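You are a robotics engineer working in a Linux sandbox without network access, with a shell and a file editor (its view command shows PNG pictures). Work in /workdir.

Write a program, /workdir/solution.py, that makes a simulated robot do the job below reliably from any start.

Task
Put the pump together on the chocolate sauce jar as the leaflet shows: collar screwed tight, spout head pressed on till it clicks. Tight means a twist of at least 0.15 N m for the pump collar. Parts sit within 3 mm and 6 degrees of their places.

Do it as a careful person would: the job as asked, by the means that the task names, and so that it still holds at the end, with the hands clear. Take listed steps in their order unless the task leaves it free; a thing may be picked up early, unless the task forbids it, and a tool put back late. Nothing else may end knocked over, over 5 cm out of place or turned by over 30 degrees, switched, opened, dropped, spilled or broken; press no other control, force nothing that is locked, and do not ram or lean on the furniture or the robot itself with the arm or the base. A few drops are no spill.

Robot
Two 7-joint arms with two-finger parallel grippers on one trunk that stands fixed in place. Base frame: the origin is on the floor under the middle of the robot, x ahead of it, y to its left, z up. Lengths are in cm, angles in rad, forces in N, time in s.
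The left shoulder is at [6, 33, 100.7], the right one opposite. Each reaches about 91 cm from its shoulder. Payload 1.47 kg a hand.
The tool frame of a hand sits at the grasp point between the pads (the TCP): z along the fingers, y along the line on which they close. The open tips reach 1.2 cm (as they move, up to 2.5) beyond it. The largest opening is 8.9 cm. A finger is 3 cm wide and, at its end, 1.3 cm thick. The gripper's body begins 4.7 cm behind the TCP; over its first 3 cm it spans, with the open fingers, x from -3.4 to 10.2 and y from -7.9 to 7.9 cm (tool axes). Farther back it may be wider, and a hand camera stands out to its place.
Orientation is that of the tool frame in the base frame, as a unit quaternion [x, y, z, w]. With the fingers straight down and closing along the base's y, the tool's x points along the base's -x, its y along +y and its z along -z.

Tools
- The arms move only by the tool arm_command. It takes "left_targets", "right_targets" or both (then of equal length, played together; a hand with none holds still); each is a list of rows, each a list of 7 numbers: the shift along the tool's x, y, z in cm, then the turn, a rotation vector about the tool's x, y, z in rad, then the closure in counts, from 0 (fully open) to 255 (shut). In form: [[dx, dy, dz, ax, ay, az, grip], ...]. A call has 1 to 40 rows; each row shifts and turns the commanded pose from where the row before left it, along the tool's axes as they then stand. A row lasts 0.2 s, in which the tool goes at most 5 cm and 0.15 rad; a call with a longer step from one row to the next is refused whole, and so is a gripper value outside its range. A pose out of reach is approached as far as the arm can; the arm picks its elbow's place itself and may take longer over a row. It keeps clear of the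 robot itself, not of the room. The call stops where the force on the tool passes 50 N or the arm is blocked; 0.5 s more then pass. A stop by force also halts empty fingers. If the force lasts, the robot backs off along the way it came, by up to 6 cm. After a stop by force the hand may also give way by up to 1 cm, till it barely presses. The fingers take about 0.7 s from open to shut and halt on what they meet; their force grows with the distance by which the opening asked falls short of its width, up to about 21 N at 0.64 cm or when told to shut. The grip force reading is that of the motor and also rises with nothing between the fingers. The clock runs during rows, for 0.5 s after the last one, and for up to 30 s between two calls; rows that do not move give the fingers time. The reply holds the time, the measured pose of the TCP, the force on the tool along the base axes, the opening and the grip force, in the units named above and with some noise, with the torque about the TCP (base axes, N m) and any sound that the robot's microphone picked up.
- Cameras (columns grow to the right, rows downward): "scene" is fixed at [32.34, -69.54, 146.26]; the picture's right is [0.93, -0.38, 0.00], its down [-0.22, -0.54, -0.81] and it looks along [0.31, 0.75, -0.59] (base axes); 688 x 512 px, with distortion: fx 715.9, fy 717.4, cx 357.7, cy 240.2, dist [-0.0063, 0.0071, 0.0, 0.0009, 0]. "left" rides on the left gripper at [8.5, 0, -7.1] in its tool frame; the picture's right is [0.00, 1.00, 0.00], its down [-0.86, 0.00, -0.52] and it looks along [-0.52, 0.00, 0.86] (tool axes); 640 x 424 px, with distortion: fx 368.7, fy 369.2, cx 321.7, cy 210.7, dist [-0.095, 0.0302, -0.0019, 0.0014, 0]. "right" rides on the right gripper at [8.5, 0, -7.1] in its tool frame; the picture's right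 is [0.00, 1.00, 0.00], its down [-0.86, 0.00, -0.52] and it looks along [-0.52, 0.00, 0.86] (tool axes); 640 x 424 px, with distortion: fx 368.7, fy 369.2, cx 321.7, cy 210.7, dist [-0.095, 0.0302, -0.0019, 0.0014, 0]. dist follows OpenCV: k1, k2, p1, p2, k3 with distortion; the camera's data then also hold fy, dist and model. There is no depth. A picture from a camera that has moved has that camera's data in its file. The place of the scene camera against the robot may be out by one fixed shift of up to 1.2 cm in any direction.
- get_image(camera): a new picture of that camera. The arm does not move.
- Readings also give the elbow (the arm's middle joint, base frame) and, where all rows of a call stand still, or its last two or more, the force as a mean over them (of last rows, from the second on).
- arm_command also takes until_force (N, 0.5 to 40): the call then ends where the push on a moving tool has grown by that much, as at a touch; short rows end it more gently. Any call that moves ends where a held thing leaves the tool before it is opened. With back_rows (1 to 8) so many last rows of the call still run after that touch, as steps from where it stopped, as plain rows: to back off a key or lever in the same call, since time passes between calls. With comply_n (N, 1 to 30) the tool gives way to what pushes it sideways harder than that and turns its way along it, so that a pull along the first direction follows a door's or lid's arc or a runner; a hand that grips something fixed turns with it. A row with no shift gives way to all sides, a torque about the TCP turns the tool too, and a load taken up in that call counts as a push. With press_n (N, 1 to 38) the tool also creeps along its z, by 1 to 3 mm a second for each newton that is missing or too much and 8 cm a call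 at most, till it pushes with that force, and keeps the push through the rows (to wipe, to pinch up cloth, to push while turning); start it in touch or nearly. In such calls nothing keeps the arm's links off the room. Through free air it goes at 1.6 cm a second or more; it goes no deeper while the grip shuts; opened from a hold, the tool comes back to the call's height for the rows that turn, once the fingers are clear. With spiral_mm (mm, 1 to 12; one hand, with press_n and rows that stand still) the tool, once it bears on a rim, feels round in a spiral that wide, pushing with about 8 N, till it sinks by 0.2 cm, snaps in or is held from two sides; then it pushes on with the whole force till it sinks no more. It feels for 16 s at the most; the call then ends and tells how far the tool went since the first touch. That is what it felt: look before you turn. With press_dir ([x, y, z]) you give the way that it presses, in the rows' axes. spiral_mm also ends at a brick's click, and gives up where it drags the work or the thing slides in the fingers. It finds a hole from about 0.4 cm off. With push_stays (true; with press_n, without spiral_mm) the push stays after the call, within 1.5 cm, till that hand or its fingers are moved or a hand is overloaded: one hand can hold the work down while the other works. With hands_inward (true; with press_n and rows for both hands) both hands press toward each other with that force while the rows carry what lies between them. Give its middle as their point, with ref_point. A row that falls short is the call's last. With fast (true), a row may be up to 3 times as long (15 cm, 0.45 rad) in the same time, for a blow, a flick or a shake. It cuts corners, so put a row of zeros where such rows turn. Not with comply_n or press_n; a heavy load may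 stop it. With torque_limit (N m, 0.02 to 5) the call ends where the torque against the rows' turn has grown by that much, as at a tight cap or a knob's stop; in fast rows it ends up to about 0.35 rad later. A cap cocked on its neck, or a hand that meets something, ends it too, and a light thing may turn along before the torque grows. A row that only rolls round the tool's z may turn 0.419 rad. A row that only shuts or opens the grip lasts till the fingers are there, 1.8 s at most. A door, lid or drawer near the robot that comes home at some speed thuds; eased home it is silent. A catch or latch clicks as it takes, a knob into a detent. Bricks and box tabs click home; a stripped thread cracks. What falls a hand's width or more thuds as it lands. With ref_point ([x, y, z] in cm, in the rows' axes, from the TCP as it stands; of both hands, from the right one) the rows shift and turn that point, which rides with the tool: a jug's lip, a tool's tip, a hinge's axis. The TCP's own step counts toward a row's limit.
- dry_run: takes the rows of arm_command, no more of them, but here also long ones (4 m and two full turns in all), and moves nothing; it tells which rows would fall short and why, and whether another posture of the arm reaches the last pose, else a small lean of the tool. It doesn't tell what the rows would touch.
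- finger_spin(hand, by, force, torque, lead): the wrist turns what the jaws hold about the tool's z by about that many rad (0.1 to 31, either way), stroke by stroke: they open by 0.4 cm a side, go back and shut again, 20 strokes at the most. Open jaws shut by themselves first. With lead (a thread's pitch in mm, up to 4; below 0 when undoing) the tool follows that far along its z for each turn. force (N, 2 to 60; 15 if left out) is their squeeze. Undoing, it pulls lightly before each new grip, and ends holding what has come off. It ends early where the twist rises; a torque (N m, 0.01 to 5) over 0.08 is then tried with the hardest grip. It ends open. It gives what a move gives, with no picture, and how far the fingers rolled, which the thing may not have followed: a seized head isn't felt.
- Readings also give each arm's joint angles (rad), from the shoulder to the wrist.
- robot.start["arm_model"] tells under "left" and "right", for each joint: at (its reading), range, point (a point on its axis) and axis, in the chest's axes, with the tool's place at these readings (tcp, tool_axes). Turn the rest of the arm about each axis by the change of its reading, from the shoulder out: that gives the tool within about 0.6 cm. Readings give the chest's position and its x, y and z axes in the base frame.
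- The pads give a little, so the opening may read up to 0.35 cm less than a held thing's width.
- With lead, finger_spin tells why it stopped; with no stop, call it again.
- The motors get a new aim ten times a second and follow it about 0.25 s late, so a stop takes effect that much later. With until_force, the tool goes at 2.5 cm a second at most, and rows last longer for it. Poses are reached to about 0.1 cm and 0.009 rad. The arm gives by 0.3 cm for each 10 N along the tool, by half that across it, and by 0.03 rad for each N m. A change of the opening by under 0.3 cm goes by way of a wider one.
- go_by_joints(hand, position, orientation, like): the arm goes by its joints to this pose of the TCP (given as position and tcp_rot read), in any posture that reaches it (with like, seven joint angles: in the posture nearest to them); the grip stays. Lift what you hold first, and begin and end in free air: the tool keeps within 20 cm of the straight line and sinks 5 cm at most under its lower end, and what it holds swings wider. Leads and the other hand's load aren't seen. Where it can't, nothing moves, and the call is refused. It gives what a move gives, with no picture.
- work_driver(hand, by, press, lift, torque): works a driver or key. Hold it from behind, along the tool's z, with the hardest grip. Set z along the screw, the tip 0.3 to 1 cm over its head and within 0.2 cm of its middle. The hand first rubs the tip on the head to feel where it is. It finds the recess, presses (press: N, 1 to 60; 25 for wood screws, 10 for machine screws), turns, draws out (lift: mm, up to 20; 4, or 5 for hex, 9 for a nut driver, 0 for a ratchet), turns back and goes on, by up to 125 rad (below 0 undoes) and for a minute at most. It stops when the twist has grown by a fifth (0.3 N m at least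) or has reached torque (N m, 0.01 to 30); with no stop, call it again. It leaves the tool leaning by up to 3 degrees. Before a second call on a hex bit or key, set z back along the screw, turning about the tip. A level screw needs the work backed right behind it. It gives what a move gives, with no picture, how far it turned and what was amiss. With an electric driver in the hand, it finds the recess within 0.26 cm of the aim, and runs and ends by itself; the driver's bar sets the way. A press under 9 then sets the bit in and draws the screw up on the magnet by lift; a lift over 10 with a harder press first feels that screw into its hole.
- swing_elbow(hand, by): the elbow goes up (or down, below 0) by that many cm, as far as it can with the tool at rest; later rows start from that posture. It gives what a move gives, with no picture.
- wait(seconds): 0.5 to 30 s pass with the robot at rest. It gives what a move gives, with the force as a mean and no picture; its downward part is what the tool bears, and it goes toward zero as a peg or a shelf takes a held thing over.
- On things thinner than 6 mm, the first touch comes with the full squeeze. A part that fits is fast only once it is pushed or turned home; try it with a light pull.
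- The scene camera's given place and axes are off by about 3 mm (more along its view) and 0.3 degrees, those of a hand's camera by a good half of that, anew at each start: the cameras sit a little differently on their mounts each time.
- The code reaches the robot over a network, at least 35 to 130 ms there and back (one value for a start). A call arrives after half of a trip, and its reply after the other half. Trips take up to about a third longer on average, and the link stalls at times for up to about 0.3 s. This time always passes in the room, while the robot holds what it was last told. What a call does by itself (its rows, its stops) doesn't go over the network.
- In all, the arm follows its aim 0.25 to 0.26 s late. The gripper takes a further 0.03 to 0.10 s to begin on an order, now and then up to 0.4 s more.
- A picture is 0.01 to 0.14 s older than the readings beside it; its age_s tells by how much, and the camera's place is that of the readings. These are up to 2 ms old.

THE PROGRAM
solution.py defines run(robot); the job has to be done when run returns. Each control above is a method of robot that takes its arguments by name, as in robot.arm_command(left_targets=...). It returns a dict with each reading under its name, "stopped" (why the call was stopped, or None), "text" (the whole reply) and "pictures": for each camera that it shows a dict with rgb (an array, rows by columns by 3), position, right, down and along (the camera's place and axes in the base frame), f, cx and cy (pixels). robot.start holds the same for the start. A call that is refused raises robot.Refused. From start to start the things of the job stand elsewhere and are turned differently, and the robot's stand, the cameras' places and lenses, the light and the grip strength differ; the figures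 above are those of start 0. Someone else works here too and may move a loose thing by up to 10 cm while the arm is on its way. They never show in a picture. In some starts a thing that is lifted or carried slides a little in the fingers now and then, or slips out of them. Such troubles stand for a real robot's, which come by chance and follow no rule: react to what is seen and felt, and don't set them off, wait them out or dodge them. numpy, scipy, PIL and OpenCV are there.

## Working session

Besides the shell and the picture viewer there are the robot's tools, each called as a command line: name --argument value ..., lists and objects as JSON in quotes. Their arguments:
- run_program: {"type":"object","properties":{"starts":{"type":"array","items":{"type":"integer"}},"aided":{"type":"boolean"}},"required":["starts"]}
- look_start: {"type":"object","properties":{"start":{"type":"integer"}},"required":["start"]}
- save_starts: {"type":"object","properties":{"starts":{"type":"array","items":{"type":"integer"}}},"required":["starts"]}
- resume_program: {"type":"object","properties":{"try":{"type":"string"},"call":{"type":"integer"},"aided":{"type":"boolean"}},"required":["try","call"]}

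Start 0 reads:
clock: 0.0
left_position: [43.71, 15.12, 104.35]
left_tcp_rot: [0.0, 1.0, 0.0, 0.0]
left_wrist_force: [-0.2, -0.1, 0.2]
left_moment: [-0.02, 0.01, 0.02]
left_width: 8.87
left_gripper_force: 0.0
left_joint angles: [0.621, -0.211, -0.161, 2.042, -0.035, 1.307, -2.669]
left_elbow: [5.44, 34.11, 130.3]
right_position: [37.2, -12.22, 112.38]
right_tcp_rot: [0.0, 1.0, 0.0, 0.0]
right_wrist_force: [-0.5, -0.4, 0.6]
right_moment: [0.02, -0.01, 0.0]
right_width: 8.89
right_gripper_force: 0.0
right_joint angles: [1.023, -0.354, -0.342, 1.922, -0.117, 1.555, -2.438]
right_elbow: [4.7, -38.7, 130.05]
chest position: [0.0, -0.01, 100.72]
chest axes: [[1.0, 0.0, 0.0], [0.0, 1.0, 0.0], [0.0, 0.0, 1.0]]
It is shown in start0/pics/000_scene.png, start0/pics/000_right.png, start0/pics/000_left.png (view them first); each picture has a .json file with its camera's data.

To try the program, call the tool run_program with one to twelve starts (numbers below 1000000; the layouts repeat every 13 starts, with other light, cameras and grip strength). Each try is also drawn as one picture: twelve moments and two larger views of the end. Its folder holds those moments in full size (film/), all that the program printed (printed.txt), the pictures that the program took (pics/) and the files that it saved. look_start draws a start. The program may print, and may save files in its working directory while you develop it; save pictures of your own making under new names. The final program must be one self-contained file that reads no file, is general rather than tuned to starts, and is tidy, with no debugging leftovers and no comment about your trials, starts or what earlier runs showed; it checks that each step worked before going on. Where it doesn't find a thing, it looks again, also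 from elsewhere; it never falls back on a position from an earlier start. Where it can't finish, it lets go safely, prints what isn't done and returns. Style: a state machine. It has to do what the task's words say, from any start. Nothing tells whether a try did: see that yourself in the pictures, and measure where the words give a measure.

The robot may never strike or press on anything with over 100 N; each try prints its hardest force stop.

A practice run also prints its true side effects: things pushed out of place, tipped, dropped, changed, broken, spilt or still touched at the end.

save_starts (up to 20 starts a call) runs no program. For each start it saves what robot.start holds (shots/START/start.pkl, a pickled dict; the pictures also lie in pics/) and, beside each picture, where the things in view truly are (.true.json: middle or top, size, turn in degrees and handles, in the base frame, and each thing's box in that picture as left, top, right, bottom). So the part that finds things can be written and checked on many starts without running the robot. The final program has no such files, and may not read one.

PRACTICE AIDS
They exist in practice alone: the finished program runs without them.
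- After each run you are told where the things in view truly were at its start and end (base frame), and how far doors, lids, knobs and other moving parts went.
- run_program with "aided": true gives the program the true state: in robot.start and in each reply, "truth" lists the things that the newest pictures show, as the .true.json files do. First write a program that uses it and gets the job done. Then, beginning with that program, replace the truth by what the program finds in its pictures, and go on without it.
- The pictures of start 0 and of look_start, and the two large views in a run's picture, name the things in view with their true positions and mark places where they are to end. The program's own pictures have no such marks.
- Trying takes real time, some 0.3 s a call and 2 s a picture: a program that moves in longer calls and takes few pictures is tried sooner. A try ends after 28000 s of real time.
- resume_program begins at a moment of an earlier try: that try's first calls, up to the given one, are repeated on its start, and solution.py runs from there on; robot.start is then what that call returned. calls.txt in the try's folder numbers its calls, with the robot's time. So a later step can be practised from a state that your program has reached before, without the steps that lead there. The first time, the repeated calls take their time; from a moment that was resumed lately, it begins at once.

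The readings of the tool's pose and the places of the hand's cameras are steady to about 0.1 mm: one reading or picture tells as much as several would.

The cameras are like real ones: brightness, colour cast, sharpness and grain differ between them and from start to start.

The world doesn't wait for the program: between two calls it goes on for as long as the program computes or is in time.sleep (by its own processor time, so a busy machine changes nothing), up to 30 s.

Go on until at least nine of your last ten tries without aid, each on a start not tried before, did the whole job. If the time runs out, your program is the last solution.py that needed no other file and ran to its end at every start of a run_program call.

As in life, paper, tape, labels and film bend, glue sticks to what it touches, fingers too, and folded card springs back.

```bash
cd /workdir; ls -laR . | head -50; cat start0/pics/*.json; nproc; python3 -c "import cv2, scipy, numpy; print(cv2.__version__, scipy.__version__, numpy.__version__)"; python3 --version
```

```text
.:
total 16
drwxr-xr-x  4 agent agent 4096 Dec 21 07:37 .
drwxr-xr-x 22 root  root  4096 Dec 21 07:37 ..
drwxr-xr-x  2 agent agent 4096 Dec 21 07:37 pics
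drwxr-xr-x  3 agent agent 4096 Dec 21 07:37 start0

./pics:
total 8
drwxr-xr-x 2 agent agent 4096 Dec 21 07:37 .
drwxr-xr-x 4 agent agent 4096 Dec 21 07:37 ..

./start0:
total 12
drwxr-xr-x 3 agent agent 4096 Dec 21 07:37 .
drwxr-xr-x 4 agent agent 4096 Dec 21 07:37 ..
drwxr-xr-x 2 agent agent 4096 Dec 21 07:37 pics

./start0/pics:
total 1140
drwxr-xr-x 2 agent agent   4096 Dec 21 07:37 .
drwxr-xr-x 3 agent agent   4096 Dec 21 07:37 ..
-rw-r--r-- 1 agent agent    269 Jan  1  1970 000_left.json
-rw-r--r-- 1 agent agent 329798 Jan  1  1970 000_left.png
-rw-r--r-- 1 agent agent    270 Jan  1  1970 000_right.json
-rw-r--r-- 1 agent agent 318171 Jan  1  1970 000_right.png
-rw-r--r-- 1 agent agent    272 Jan  1  1970 000_scene.json
-rw-r--r-- 1 agent agent 492131 Jan  1  1970 000_scene.png
{"position": [35.18, 15.15, 111.38], "right": [0.0001, 1.0, -0.0001], "down": [0.8563, 0.0, 0.5165], "along": [0.5165, -0.0001, -0.8563], "f": 368.7, "cx": 321.7, "cy": 210.7, "fy": 369.2, "dist": [-0.095, 0.0302, -0.0019, 0.0014, 0], "model": "radial", "age_s": 0.044}{"position": [28.76, -12.24, 119.43], "right": [0.0, 1.0, -0.0004], "down": [0.8561, 0.0002, 0.5167], "along": [0.5167, -0.0003, -0.8561], "f": 368.7, "cx": 321.7, "cy": 210.7, "fy": 369.2, "dist": [-0.095, 0.0302, -0.0019, 0.0014, 0], "model": "radial", "age_s": 0.035}{"position": [32.34, -69.54, 146.26], "right": [0.9254, -0.3789, 0.0], "down": [-0.2223, -0.5428, -0.8099], "along": [0.3069, 0.7495, -0.5866], "f": 715.9, "cx": 357.7, "cy": 240.2, "fy": 717.4, "dist": [-0.0063, 0.0071, 0.0, 0.0009, 0], "model": "radial", "age_s": 0.027}2
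4.12.0 1.16.1 2.3.5
Python 3.13.15
```

View /workdir/start0/pics/000_scene.png

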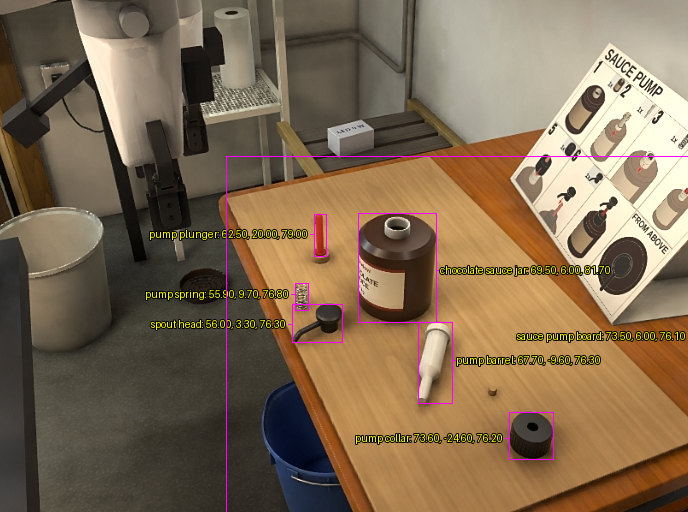

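View /workdir/start0/pics/000_right.png

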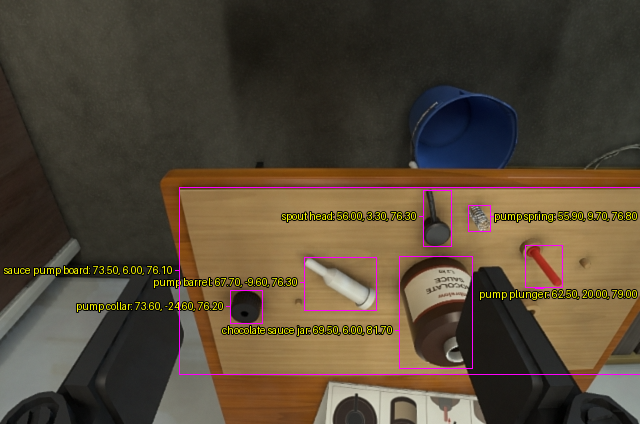

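View /workdir/start0/pics/000_left.png

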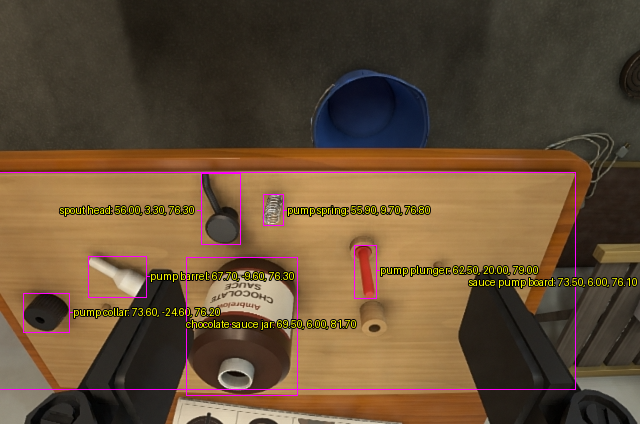

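save_starts --starts '[0,1,2,3,4,5,6,7,8,9,10,11,12]'

```text
shots/0: start.pkl, pics/000_scene.true.json, pics/000_right.true.json, pics/000_left.true.json
shots/1: start.pkl, pics/000_scene.true.json, pics/000_right.true.json, pics/000_left.true.json
shots/2: start.pkl, pics/000_scene.true.json, pics/000_right.true.json, pics/000_left.true.json
shots/3: start.pkl, pics/000_scene.true.json, pics/000_right.true.json, pics/000_left.true.json
shots/4: start.pkl, pics/000_scene.true.json, pics/000_right.true.json, pics/000_left.true.json
shots/5: start.pkl, pics/000_scene.true.json, pics/000_right.true.json, pics/000_left.true.json
shots/6: start.pkl, pics/000_scene.true.json, pics/000_right.true.json, pics/000_left.true.json
shots/7: start.pkl, pics/000_scene.true.json, pics/000_right.true.json, pics/000_left.true.json
shots/8: start.pkl, pics/000_scene.true.json, pics/000_right.true.json, pics/000_left.true.json
shots/9: start.pkl, pics/000_scene.true.json, pics/000_right.true.json, pics/000_left.true.json
shots/10: start.pkl, pics/000_scene.true.json, pics/000_right.true.json, pics/000_left.true.json
shots/11: start.pkl, pics/000_scene.true.json, pics/000_right.true.json, pics/000_left.true.json
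shots/12: start.pkl, pics/000_scene.true.json, pics/000_right.true.json, pics/000_left.true.json
```

```bash
cd /workdir; ls -R shots/0; cat shots/0/pics/000_scene.true.json; echo; cat shots/1/pics/000_scene.true.json; python3 -c "
import pickle
s=pickle.load(open('shots/0/start.pkl','rb'))
for k,v in s.items():
    if k=='pictures':
        for c,p in v.items(): print(c,{a:(b if a!='rgb' else b.shape) for a,b in p.items()})
    else: print(k,':',v)
"
```

```text
shots/0:
pics
start.pkl

shots/0/pics:
000_left.json
000_left.png
000_left.true.json
000_right.json
000_right.png
000_right.true.json
000_scene.json
000_scene.png
000_scene.true.json
{"time_s": 0.0, "things": [{"name": "pump barrel", "centre": [67.7, -9.6, 76.3], "size": [3.6, 3.6, 12.3], "yaw": 143.0, "tilt": 87, "foot_top_z": [74.1, 78.5], "box": [418, 322, 452, 403]}, {"name": "pump spring", "centre": [55.9, 9.7, 76.8], "size": [1.8, 1.8, 4.0], "yaw": -17.0, "tilt": 0, "foot_top_z": [74.8, 78.8], "box": [295, 283, 308, 310]}, {"name": "pump plunger", "centre": [62.5, 20.0, 79.0], "size": [2.0, 2.0, 8.5], "yaw": -90.0, "tilt": 0, "foot_top_z": [74.8, 83.3], "box": [314, 214, 326, 256]}, {"name": "pump collar", "centre": [73.6, -24.6, 76.2], "size": [4.8, 4.8, 2.9], "yaw": -16.0, "tilt": 0, "foot_top_z": [74.8, 77.7], "box": [509, 412, 553, 459]}, {"name": "spout head", "centre": [56.0, 3.3, 76.3], "size": [3.8, 8.2, 3.1], "yaw": -75.0, "tilt": 0, "foot_top_z": [74.8, 77.9], "box": [292, 304, 342, 342]}, {"name": "chocolate sauce jar", "centre": [69.5, 6.0, 81.7], "size": [11.2, 11.2, 13.9], "yaw": -90.0, "tilt": 0, "foot_top_z": [74.8, 88.7], "box": [358, 213, 436, 322]}, {"name": "sauce pump board", "centre": [73.5, 6.0, 76.1], "size": [76.0, 42.0, 4.2], "yaw": -90.0, "tilt": 0, "foot_top_z": [74.0, 78.2],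 "box": [226, 156, 707, 514]}]}
{"time_s": 0.0, "things": [{"name": "pump barrel", "centre": [69.2, 30.6, 76.3], "size": [3.6, 3.6, 12.3], "yaw": -115.0, "tilt": 87, "foot_top_z": [74.1, 78.5], "box": [252, 371, 312, 453]}, {"name": "pump spring", "centre": [68.4, 19.3, 76.8], "size": [1.8, 1.8, 4.0], "yaw": -32.0, "tilt": 0, "foot_top_z": [74.8, 78.8], "box": [322, 333, 335, 358]}, {"name": "pump plunger", "centre": [67.5, 15.0, 79.0], "size": [2.0, 2.0, 8.5], "yaw": -90.0, "tilt": 0, "foot_top_z": [74.8, 83.3], "box": [343, 298, 357, 335]}, {"name": "pump collar", "centre": [61.6, 12.2, 76.2], "size": [4.8, 4.8, 2.9], "yaw": -50.0, "tilt": 0, "foot_top_z": [74.8, 77.7], "box": [378, 313, 412, 352]}, {"name": "spout head", "centre": [65.7, -25.6, 76.3], "size": [3.8, 8.2, 3.1], "yaw": -11.0, "tilt": 0, "foot_top_z": [74.8, 77.9], "box": [464, 154, 495, 183]}]}stopped : None
text : clock: 0.0
left_position: [43.71, 15.12, 104.35]
left_tcp_rot: [0.0, 1.0, 0.0, 0.0]
left_wrist_force: [-0.2, -0.1, 0.2]
left_moment: [-0.02, 0.01, 0.02]
left_width: 8.87
left_gripper_force: 0.0
left_joint angles: [0.621, -0.211, -0.161, 2.042, -0.035, 1.307, -2.669]
left_elbow: [5.44, 34.11, 130.3]
right_position: [37.2, -12.22, 112.38]
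right_tcp_rot: [0.0, 1.0, 0.0, 0.0]
right_wrist_force: [-0.5, -0.4, 0.6]
right_moment: [0.02, -0.01, 0.0]
right_width: 8.89
right_gripper_force: 0.0
right_joint angles: [1.023, -0.354, -0.342, 1.922, -0.117, 1.555, -2.438]
right_elbow: [4.7, -38.7, 130.05]
chest position: [0.0, -0.01, 100.72]
chest axes: [[1.0, 0.0, 0.0], [0.0, 1.0, 0.0], [0.0, 0.0, 1.0]]
clock : 0.0
left_position : [43.71, 15.12, 104.35]
left_tcp_rot : [0.0, 1.0, 0.0, 0.0]
left_wrist_force : [-0.2, -0.1, 0.2]
left_moment : [-0.02, 0.01, 0.02]
left_width : 8.87
left_gripper_force : 0.0
left_joint angles : [0.621, -0.211, -0.161, 2.042, -0.035, 1.307, -2.669]
left_elbow : [5.44, 34.11, 130.3]
right_position : [37.2, -12.22, 112.38]
right_tcp_rot : [0.0, 1.0, 0.0, 0.0]
right_wrist_force : [-0.5, -0.4, 0.6]
right_moment : [0.02, -0.01, 0.0]
right_width : 8.89
right_gripper_force : 0.0
right_joint angles : [1.023, -0.354, -0.342, 1.922, -0.117, 1.555, -2.438]
right_elbow : [4.7, -38.7, 130.05]
chest position : [0.0, -0.01, 100.72]
chest axes : [[1.0, 0.0, 0.0], [0.0, 1.0, 0.0], [0.0, 0.0, 1.0]]
scene {'position': array([ 32.34, -69.54, 146.26]), 'right': array([ 0.9254, -0.3789,  0.    ]), 'down': array([-0.2223, -0.5428, -0.8099]), 'along': array([ 0.3069,  0.7495, -0.5866]), 'f': 715.9, 'cx': 357.7, 'cy': 240.2, 'fy': 717.4, 'dist': array([-0.0063,  0.0071,  0.    ,  0.0009,  0.    ]), 'model': 'radial', 'age_s': 0.027, 'rgb': (512, 688, 3)}
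right {'position': array([ 28.76, -12.24, 119.43]), 'right': array([ 0.e+00,  1.e+00, -4.e-04]), 'down': array([8.561e-01, 2.000e-04, 5.167e-01]), 'along': array([ 5.167e-01, -3.000e-04, -8.561e-01]), 'f': 368.7, 'cx': 321.7, 'cy': 210.7, 'fy': 369.2, 'dist': array([-0.095 ,  0.0302, -0.0019,  0.0014,  0.    ]), 'model': 'radial', 'age_s': 0.035, 'rgb': (424, 640, 3)}
left {'position': array([ 35.18,  15.15, 111.38]), 'right': array([ 1.e-04,  1.e+00, -1.e-04]), 'down': array([0.8563, 0.    , 0.5165]), 'along': array([ 5.165e-01, -1.000e-04, -8.563e-01]), 'f': 368.7, 'cx': 321.7, 'cy': 210.7, 'fy': 369.2, 'dist': array([-0.095 ,  0.0302, -0.0019,  0.0014,  0.    ]), 'model': 'radial', 'age_s': 0.044, 'rgb': (424, 640, 3)}
arm_model : {'left': {'at': [0.62134, -0.21171, -0.16144, 2.04291, -0.03508, 1.30812, -2.66913], 'range': [[-3.05433, 3.05433], [-2.02458, 2.05949], [-3.05433, 3.05433], [-0.05236, 3.15905], [-3.05433, 3.05433], [-1.65806, 3.10669], [-3.05433, 3.05433]], 'point': [[6.0, 33.0, 0.0], [6.0, 33.0, 0.0], [0.99, 36.59, 28.65], [5.6, 34.32, 29.73], [36.97, 18.6, 28.32], [36.97, 18.6, 28.32], [43.73, 15.14, 18.62]], 'axis': [[0.0, 0.0, -1.0], [0.5821, 0.8131, 0.0], [0.1709, -0.1224, -0.9777], [0.4467, 0.894, -0.0338], [-0.8599, 0.4395, 0.2598], [0.4551, 0.8904, 0.0], [0.0, 0.0, 1.0]], 'slides': [False, False, False, False, False, False, False], 'tcp': [43.73, 15.14, 3.64], 'tool_axes': [[-1.0, 0.0, 0.0], [0.0, 1.0, 0.0], [0.0, 0.0, -1.0]]}, 'right': {'at': [1.02259, -0.35517, -0.34139, 1.92231, -0.11676, 1.55561, -2.43857], 'range': [[-3.05433, 3.05433], [-2.02458, 2.05949], [-3.05433, 3.05433], [-0.05236, 3.15905], [-3.05433, 3.05433], [-1.65806, 3.10669], [-3.05433, 3.05433]], 'point': [[6.0, -33.0, 0.0], [6.0, -33.0, 0.0], [0.69, -41.7, 27.47], [4.61, -38.65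, 29.19], [31.41, -17.13, 36.37], [31.41, -17.13, 36.37], [37.21, -12.22, 26.67]], 'axis': [[0.0, 0.0, 1.0], [-0.8535, 0.5211, 0.0], [-0.1812, -0.2968, 0.9376], [-0.6407, 0.7589, 0.1164], [0.7629, 0.6464, -0.0152], [-0.6464, 0.763, 0.0], [0.0, 0.0, -1.0]], 'slides': [False, False, False, False, False, False, False], 'tcp': [37.21, -12.22, 11.69], 'tool_axes': [[-1.0, 0.0001, 0.0], [0.0001, 1.0, 0.0], [0.0, 0.0, -1.0]]}}
```

```bash
cd /workdir; mkdir -p v; python3 -c "
from PIL import Image
ims=[Image.open(f'shots/{i}/pics/000_scene.png') for i in range(13)]
for k in range(0,13,4):
    W=Image.new('RGB',(688*2,512*2))
    for j,im in enumerate(ims[k:k+4]): W.paste(im,((j%2)*688,(j//2)*512))
    W.save(f'v/sc{k}.png')
im=ims[0].crop((490,30,688,330)).resize((198*4,300*4),Image.LANCZOS); im.save('v/leaf0.png')
"
```

```text
(no output)
```

View /workdir/v/sc0.png

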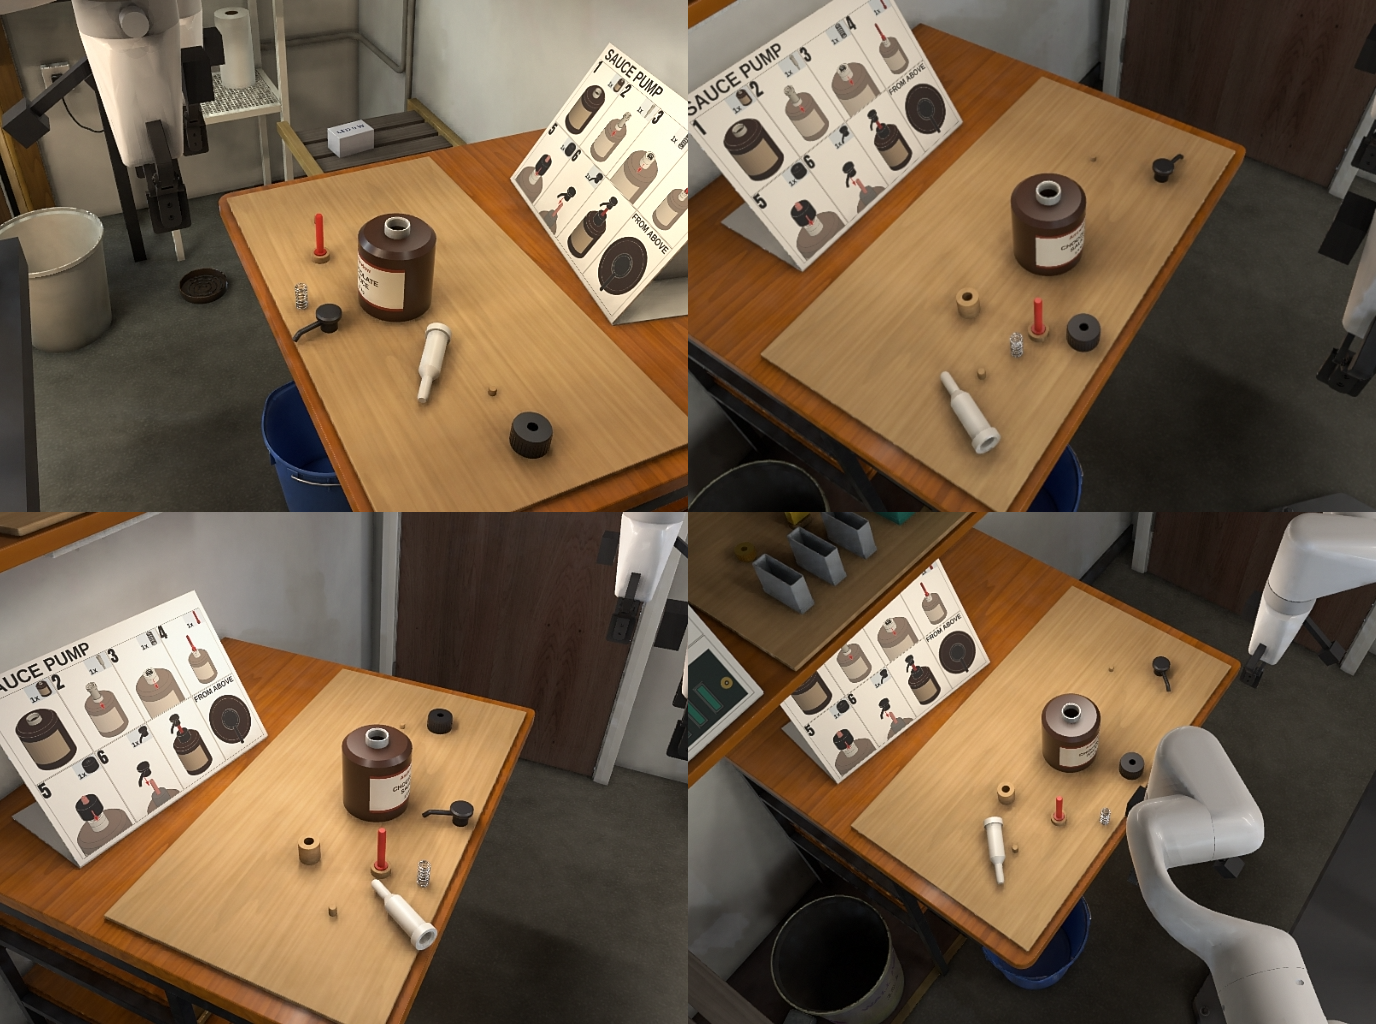

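View /workdir/v/sc4.png

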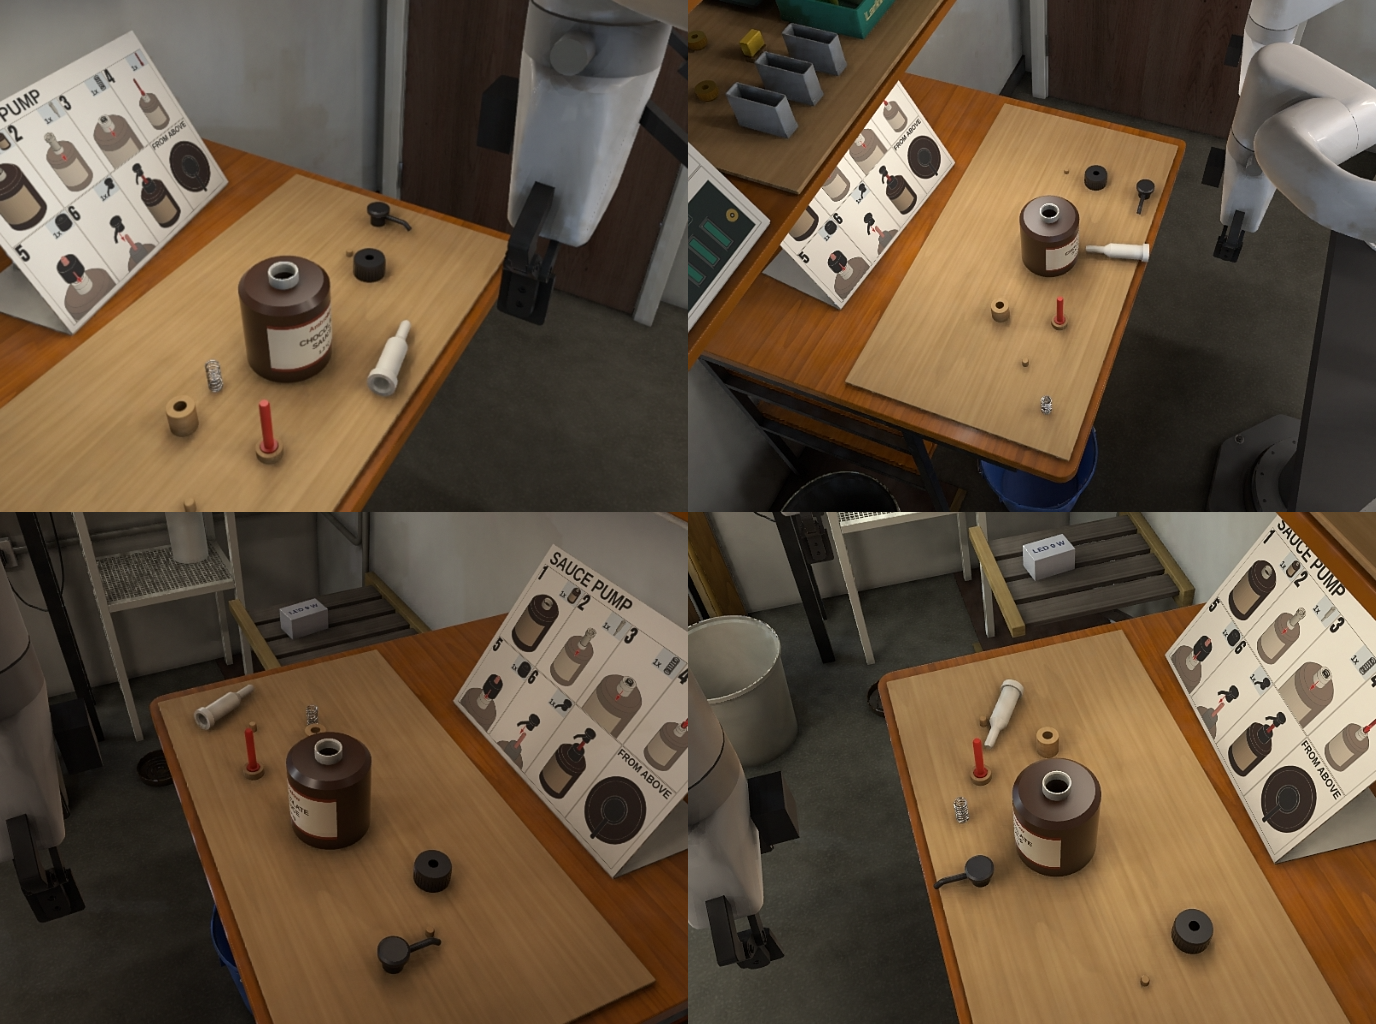

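View /workdir/v/sc8.png

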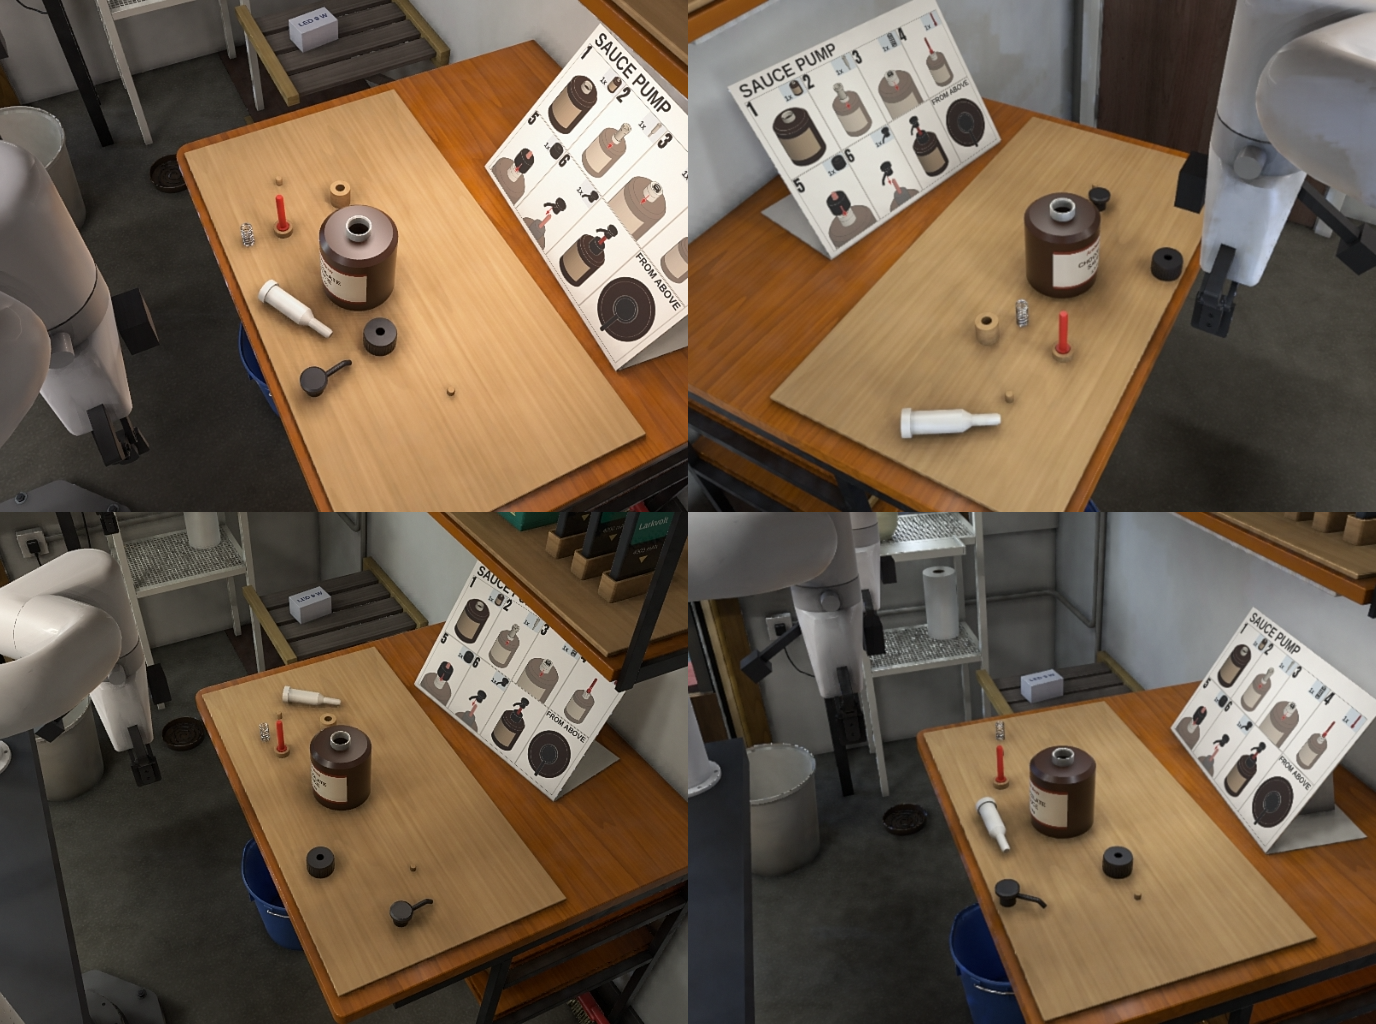

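View /workdir/v/leaf0.png

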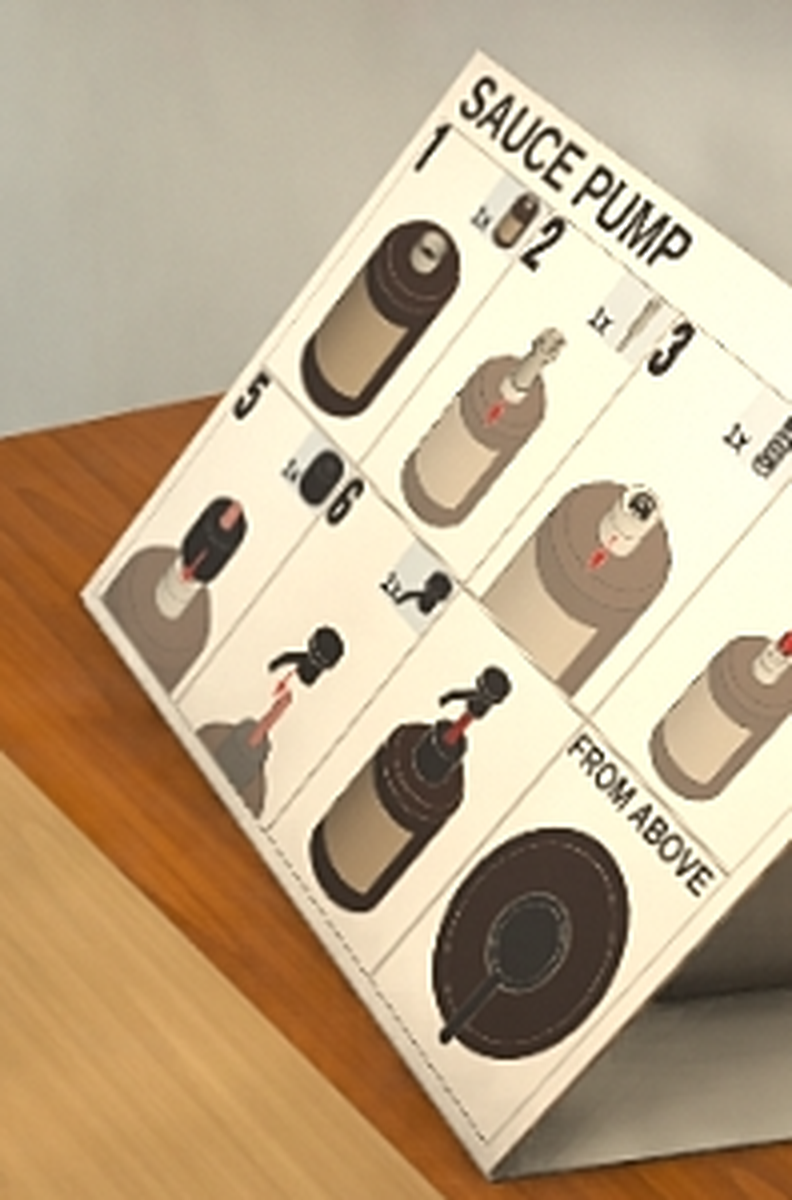

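```bash
cd /workdir; cat > tab.py <<'E'
import json,pickle,sys
for i in map(int,sys.argv[1:]):
    T={}
    for c in ['scene','left','right']:
        for t in json.load(open(f'shots/{i}/pics/000_{c}.true.json'))['things']: T[t['name']]=t
    s=pickle.load(open(f'shots/{i}/start.pkl','rb'))
    print('==',i,'L',s['left_position'],s['left_tcp_rot'],'R',s['right_position'],s['right_tcp_rot'],'scene',s['pictures']['scene']['position'],s['pictures']['scene']['f'],s['pictures']['left']['f'], s['chest position'])
    for k,t in sorted(T.items()): print('  ',k.ljust(22),t['centre'],t['size'],t['yaw'],t['tilt'],t['foot_top_z'])
E
python3 tab.py 0 1 2 3 4 5 6 7 8 9 10 11 12
python3 -c "
import cv2,numpy as np
im=cv2.imread('shots/9/pics/000_scene.png')
src=np.float32([[40,86],[262,-5],[313,142],[142,257]])
H=cv2.getPerspectiveTransform(src,np.float32([[0,0],[1200,0],[1200,850],[0,850]]))
cv2.imwrite('v/leaf9.png',cv2.warpPerspective(im,H,(1200,850),flags=cv2.INTER_CUBIC))
"
```

```text
== 0 L [43.71, 15.12, 104.35] [0.0, 1.0, 0.0, 0.0] R [37.2, -12.22, 112.38] [0.0, 1.0, 0.0, 0.0] scene [ 32.34 -69.54 146.26] 715.9 368.7 [0.0, -0.01, 100.72]
   chocolate sauce jar    [69.5, 6.0, 81.7] [11.2, 11.2, 13.9] -90.0 0 [74.8, 88.7]
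   pump barrel            [67.7, -9.6, 76.3] [3.6, 3.6, 12.3] 143.0 87 [74.1, 78.5]
   pump collar            [73.6, -24.6, 76.2] [4.8, 4.8, 2.9] -16.0 0 [74.8, 77.7]
   pump plunger           [62.5, 20.0, 79.0] [2.0, 2.0, 8.5] -90.0 0 [74.8, 83.3]
   pump spring            [55.9, 9.7, 76.8] [1.8, 1.8, 4.0] -17.0 0 [74.8, 78.8]
   sauce pump board       [73.5, 6.0, 76.1] [76.0, 42.0, 4.2] -90.0 0 [74.0, 78.2]
   spout head             [56.0, 3.3, 76.3] [3.8, 8.2, 3.1] -75.0 0 [74.8, 77.9]
== 1 L [33.27, 20.66, 112.55] [0.0, 1.0, 0.0, 0.0] R [37.54, -11.15, 107.2] [0.0, 1.0, 0.0, 0.0] scene [ 39.98  56.51 157.99] 661.8 368.7 [0.02, 0.02, 100.69]
   pump barrel            [69.2, 30.6, 76.3] [3.6, 3.6, 12.3] -115.0 87 [74.1, 78.5]
   pump collar            [61.6, 12.2, 76.2] [4.8, 4.8, 2.9] -50.0 0 [74.8, 77.7]
   pump plunger           [67.5, 15.0, 79.0] [2.0, 2.0, 8.5] -90.0 0 [74.8, 83.3]
   pump spring            [68.4, 19.3, 76.8] [1.8, 1.8, 4.0] -32.0 0 [74.8, 78.8]
   spout head             [65.7, -25.6, 76.3] [3.8, 8.2, 3.1] -11.0 0 [74.8, 77.9]
== 2 L [35.25, 17.02, 109.46] [0.0, 1.0, 0.0, 0.0] R [44.2, -13.74, 105.64] [0.0, 1.0, 0.0, 0.0] scene [ 43.66  78.27 145.65] 625.3 368.7 [-0.02, 0.02, 100.69]
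   chocolate sauce jar    [74.5, 6.0, 81.7] [11.2, 11.2, 13.9] -90.0 0 [74.8, 88.7]
   pump barrel            [62.0, 26.6, 76.3] [3.6, 3.6, 12.3] -122.0 87 [74.1, 78.5]
   pump collar            [71.9, -19.2, 76.2] [4.8, 4.8, 2.9] -12.0 0 [74.8, 77.7]
   pump plunger           [67.5, 20.0, 79.0] [2.0, 2.0, 8.5] -90.0 0 [74.8, 83.3]
   pump spring            [61.0, 19.5, 76.8] [1.8, 1.8, 4.0] 99.0 0 [74.8, 78.8]
   spout head             [62.1, 5.5, 76.3] [3.8, 8.2, 3.1] 110.0 0 [74.8, 77.9]
== 3 L [40.05, 23.2, 104.2] [0.0, 1.0, 0.0, 0.001] R [43.24, -16.51, 104.56] [0.0, 1.0, 0.0, 0.0] scene [ 29.25  64.96 199.14] 715.9 368.7 [0.0, -0.0, 100.69]
   chocolate sauce jar    [69.5, 1.0, 81.7] [11.2, 11.2, 13.9] -90.0 0 [74.8, 88.7]
   pump barrel            [67.8, 27.6, 76.3] [3.6, 3.6, 12.3] 44.0 87 [74.1, 78.5]
   pump collar            [56.9, -2.2, 76.2] [4.8, 4.8, 2.9] 125.0 0 [74.8, 77.7]
   pump plunger           [62.5, 15.0, 79.0] [2.0, 2.0, 8.5] -90.0 0 [74.8, 83.3]
   pump spring            [55.1, 10.4, 76.8] [1.8, 1.8, 4.0] 111.0 0 [74.8, 78.8]
   spout head             [63.0, -25.1, 76.3] [3.8, 8.2, 3.1] -132.0 0 [74.8, 77.9]
== 4 L [36.82, 13.33, 111.68] [0.0, 1.0, 0.0, 0.0] R [42.2, -19.04, 106.73] [0.0, 1.0, 0.0, 0.001] scene [ 28.83  53.23 141.76] 696.3 368.7 [0.0, -0.0, 100.7]
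   chocolate sauce jar    [69.5, 1.0, 81.7] [11.2, 11.2, 13.9] -90.0 0 [74.8, 88.7]
   pump barrel            [57.0, -4.8, 76.3] [3.6, 3.6, 12.3] -168.0 87 [74.1, 78.5]
   pump collar            [68.7, -18.8, 76.2] [4.8, 4.8, 2.9] 135.0 0 [74.8, 77.7]
   pump plunger           [62.5, 15.0, 79.0] [2.0, 2.0, 8.5] -90.0 0 [74.8, 83.3]
   pump spring            [74.1, 10.5, 76.8] [1.8, 1.8, 4.0] 99.0 0 [74.8, 78.8]
   spout head             [71.7, -30.8, 76.3] [3.8, 8.2, 3.1] -92.0 0 [74.8, 77.9]
== 5 L [38.06, 9.2, 113.76] [0.0, 1.0, 0.0, 0.0] R [40.44, -22.5, 107.53] [0.0, 1.0, 0.0, 0.0] scene [ 40.2   74.08 190.6 ] 715.9 368.7 [0.0, 0.0, 100.71]
   chocolate sauce jar    [69.5, -4.0, 81.7] [11.2, 11.2, 13.9] -90.0 0 [74.8, 88.7]
   pump barrel            [57.0, -8.5, 76.2] [3.6, 3.6, 12.3] -75.0 90 [74.0, 78.5]
   pump collar            [66.7, -25.4, 76.2] [4.8, 4.8, 2.9] -136.0 0 [74.8, 77.7]
   pump plunger           [62.5, 10.0, 79.0] [2.0, 2.0, 8.5] -90.0 0 [74.8, 83.3]
   pump spring            [59.0, 26.9, 76.8] [1.8, 1.8, 4.0] -86.0 0 [74.8, 78.8]
   spout head             [55.8, -23.2, 76.3] [3.8, 8.2, 3.1] -177.0 0 [74.8, 77.9]
== 6 L [37.48, 27.18, 113.67] [0.0, 1.0, 0.0, 0.0] R [38.66, -6.25, 106.5] [0.0, 1.0, 0.0, 0.0] scene [ 45.72 -46.18 145.39] 677.2 368.7 [0.01, -0.0, 100.7]
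   pump barrel            [63.3, 46.8, 76.3] [3.6, 3.6, 12.3] -58.0 87 [74.1, 78.5]
   pump collar            [77.8, 1.4, 76.2] [4.8, 4.8, 2.9] 52.0 0 [74.8, 77.7]
   pump plunger           [62.5, 30.0, 79.0] [2.0, 2.0, 8.5] -90.0 0 [74.8, 83.3]
   pump spring            [74.8, 36.9, 76.8] [1.8, 1.8, 4.0] -3.0 0 [74.8, 78.8]
   spout head             [69.8, -7.9, 76.3] [3.8, 8.2, 3.1] 90.0 0 [74.8, 77.9]
== 7 L [48.46, 42.99, 108.42] [0.0, 1.0, 0.0, 0.0] R [38.59, -6.63, 109.47] [0.0, 1.0, 0.0, 0.0] scene [ 51.78 -39.16 159.31] 715.9 368.7 [0.01, -0.0, 100.7]
   pump barrel            [68.3, 34.4, 76.3] [3.6, 3.6, 12.3] 148.0 86 [73.4, 79.2]
   pump collar            [81.3, -7.3, 76.2] [4.8, 4.8, 2.9] -165.0 0 [74.8, 77.7]
   pump plunger           [62.5, 25.0, 79.0] [2.0, 2.0, 8.5] -90.0 0 [74.8, 83.3]
   pump spring            [58.2, 18.8, 76.8] [1.8, 1.8, 4.0] 135.0 0 [74.8, 78.8]
   spout head             [56.0, 8.8, 76.3] [3.8, 8.2, 3.1] -92.0 0 [74.8, 77.9]
== 8 L [35.48, 16.6, 109.71] [0.0, 1.0, 0.0, 0.0] R [41.07, -21.33, 107.67] [0.0, 1.0, 0.0, 0.0] scene [ 50.24 -51.25 162.99] 683.1 368.7 [0.02, -0.01, 100.69]
   pump barrel            [63.7, -1.2, 76.3] [3.6, 3.6, 12.3] -151.0 87 [74.1, 78.5]
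   pump collar            [73.0, -9.8, 76.2] [4.8, 4.8, 2.9] 88.0 0 [74.8, 77.7]
   pump plunger           [67.5, 15.0, 79.0] [2.0, 2.0, 8.5] -90.0 0 [74.8, 83.3]
   pump spring            [61.6, 15.1, 76.8] [1.8, 1.8, 4.0] 160.0 0 [74.8, 78.8]
   spout head             [63.7, -12.3, 76.3] [3.8, 8.2, 3.1] 102.0 0 [74.8, 77.9]
== 9 L [42.02, 19.39, 107.42] [0.0, 1.0, 0.0, 0.0] R [37.45, -11.44, 111.26] [0.0, 1.0, 0.0, 0.0] scene [ 36.23  65.48 153.08] 691.8 368.7 [-0.01, -0.0, 100.71]
   chocolate sauce jar    [69.5, -4.0, 81.7] [11.2, 11.2, 13.9] -90.0 0 [74.8, 88.7]
   pump barrel            [69.9, 27.0, 76.3] [3.6, 3.6, 12.3] 122.0 87 [74.1, 78.5]
   pump collar            [55.1, -12.0, 76.2] [4.8, 4.8, 2.9] 46.0 0 [74.8, 77.7]
   pump plunger           [62.5, 10.0, 79.0] [2.0, 2.0, 8.5] -90.0 0 [74.8, 83.3]
   pump spring            [70.3, 7.5, 76.8] [1.8, 1.8, 4.0] 18.0 0 [74.8, 78.8]
   spout head             [71.0, -19.3, 76.3] [3.8, 8.2, 3.1] 175.0 0 [74.8, 77.9]
== 10 L [44.68, 67.19, 102.06] [0.0, 1.0, 0.0, 0.0] R [35.72, -16.07, 110.85] [0.0, 1.0, 0.0, 0.0] scene [ 34.94 -87.66 178.51] 715.9 368.7 [0.01, -0.0, 100.69]
   pump barrel            [73.6, 21.2, 76.3] [3.6, 3.6, 12.3] -123.0 87 [74.1, 78.5]
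   pump collar            [59.0, -19.0, 76.2] [4.8, 4.8, 2.9] 139.0 0 [74.8, 77.7]
   pump plunger           [62.5, 10.0, 79.0] [2.0, 2.0, 8.5] -90.0 0 [74.8, 83.3]
   pump spring            [60.7, 15.0, 76.8] [1.8, 1.8, 4.0] -13.0 0 [74.8, 78.8]
   spout head             [69.2, -34.0, 76.3] [3.8, 8.2, 3.1] 96.0 0 [74.8, 77.9]
== 11 L [42.71, 17.81, 105.7] [0.0, 1.0, 0.0, 0.0] R [35.92, -15.6, 108.7] [0.0, 1.0, 0.0, 0.0] scene [ 32.29 -97.78 152.96] 715.9 368.7 [-0.01, 0.0, 100.71]
   chocolate sauce jar    [69.5, -4.0, 81.7] [11.2, 11.2, 13.9] -90.0 0 [74.8, 88.7]
   pump barrel            [57.4, -3.8, 76.3] [3.6, 3.6, 12.3] -180.0 87 [74.1, 78.5]
   pump collar            [73.3, -19.0, 76.2] [4.8, 4.8, 2.9] -118.0 0 [74.8, 77.7]
   pump plunger           [62.5, 10.0, 79.0] [2.0, 2.0, 8.5] -90.0 0 [74.8, 83.3]
   pump spring            [67.2, 25.9, 76.8] [1.8, 1.8, 4.0] -35.0 0 [74.8, 78.8]
   spout head             [56.2, -21.4, 76.3] [3.8, 8.2, 3.1] 51.0 0 [74.8, 77.9]
== 12 L [36.71, 13.62, 112.71] [0.0, 1.0, 0.0, 0.0] R [41.16, -21.14, 108.61] [0.0, 1.0, 0.0, 0.0] scene [ 61.37  60.31 150.2 ] 572.5 368.7 [-0.02, -0.0, 100.7]
   pump barrel            [61.6, 3.3, 76.2] [3.6, 3.6, 12.3] -80.0 91 [73.9, 78.5]
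   pump collar            [71.1, -15.1, 76.2] [4.8, 4.8, 2.9] -109.0 0 [74.8, 77.7]
   pump plunger           [67.5, 10.0, 79.0] [2.0, 2.0, 8.5] -90.0 0 [74.8, 83.3]
   pump spring            [64.5, -4.6, 76.8] [1.8, 1.8, 4.0] -178.0 0 [74.8, 78.8]
   spout head             [75.0, -25.8, 76.3] [3.8, 8.2, 3.1] 105.0 0 [74.8, 77.9]
```

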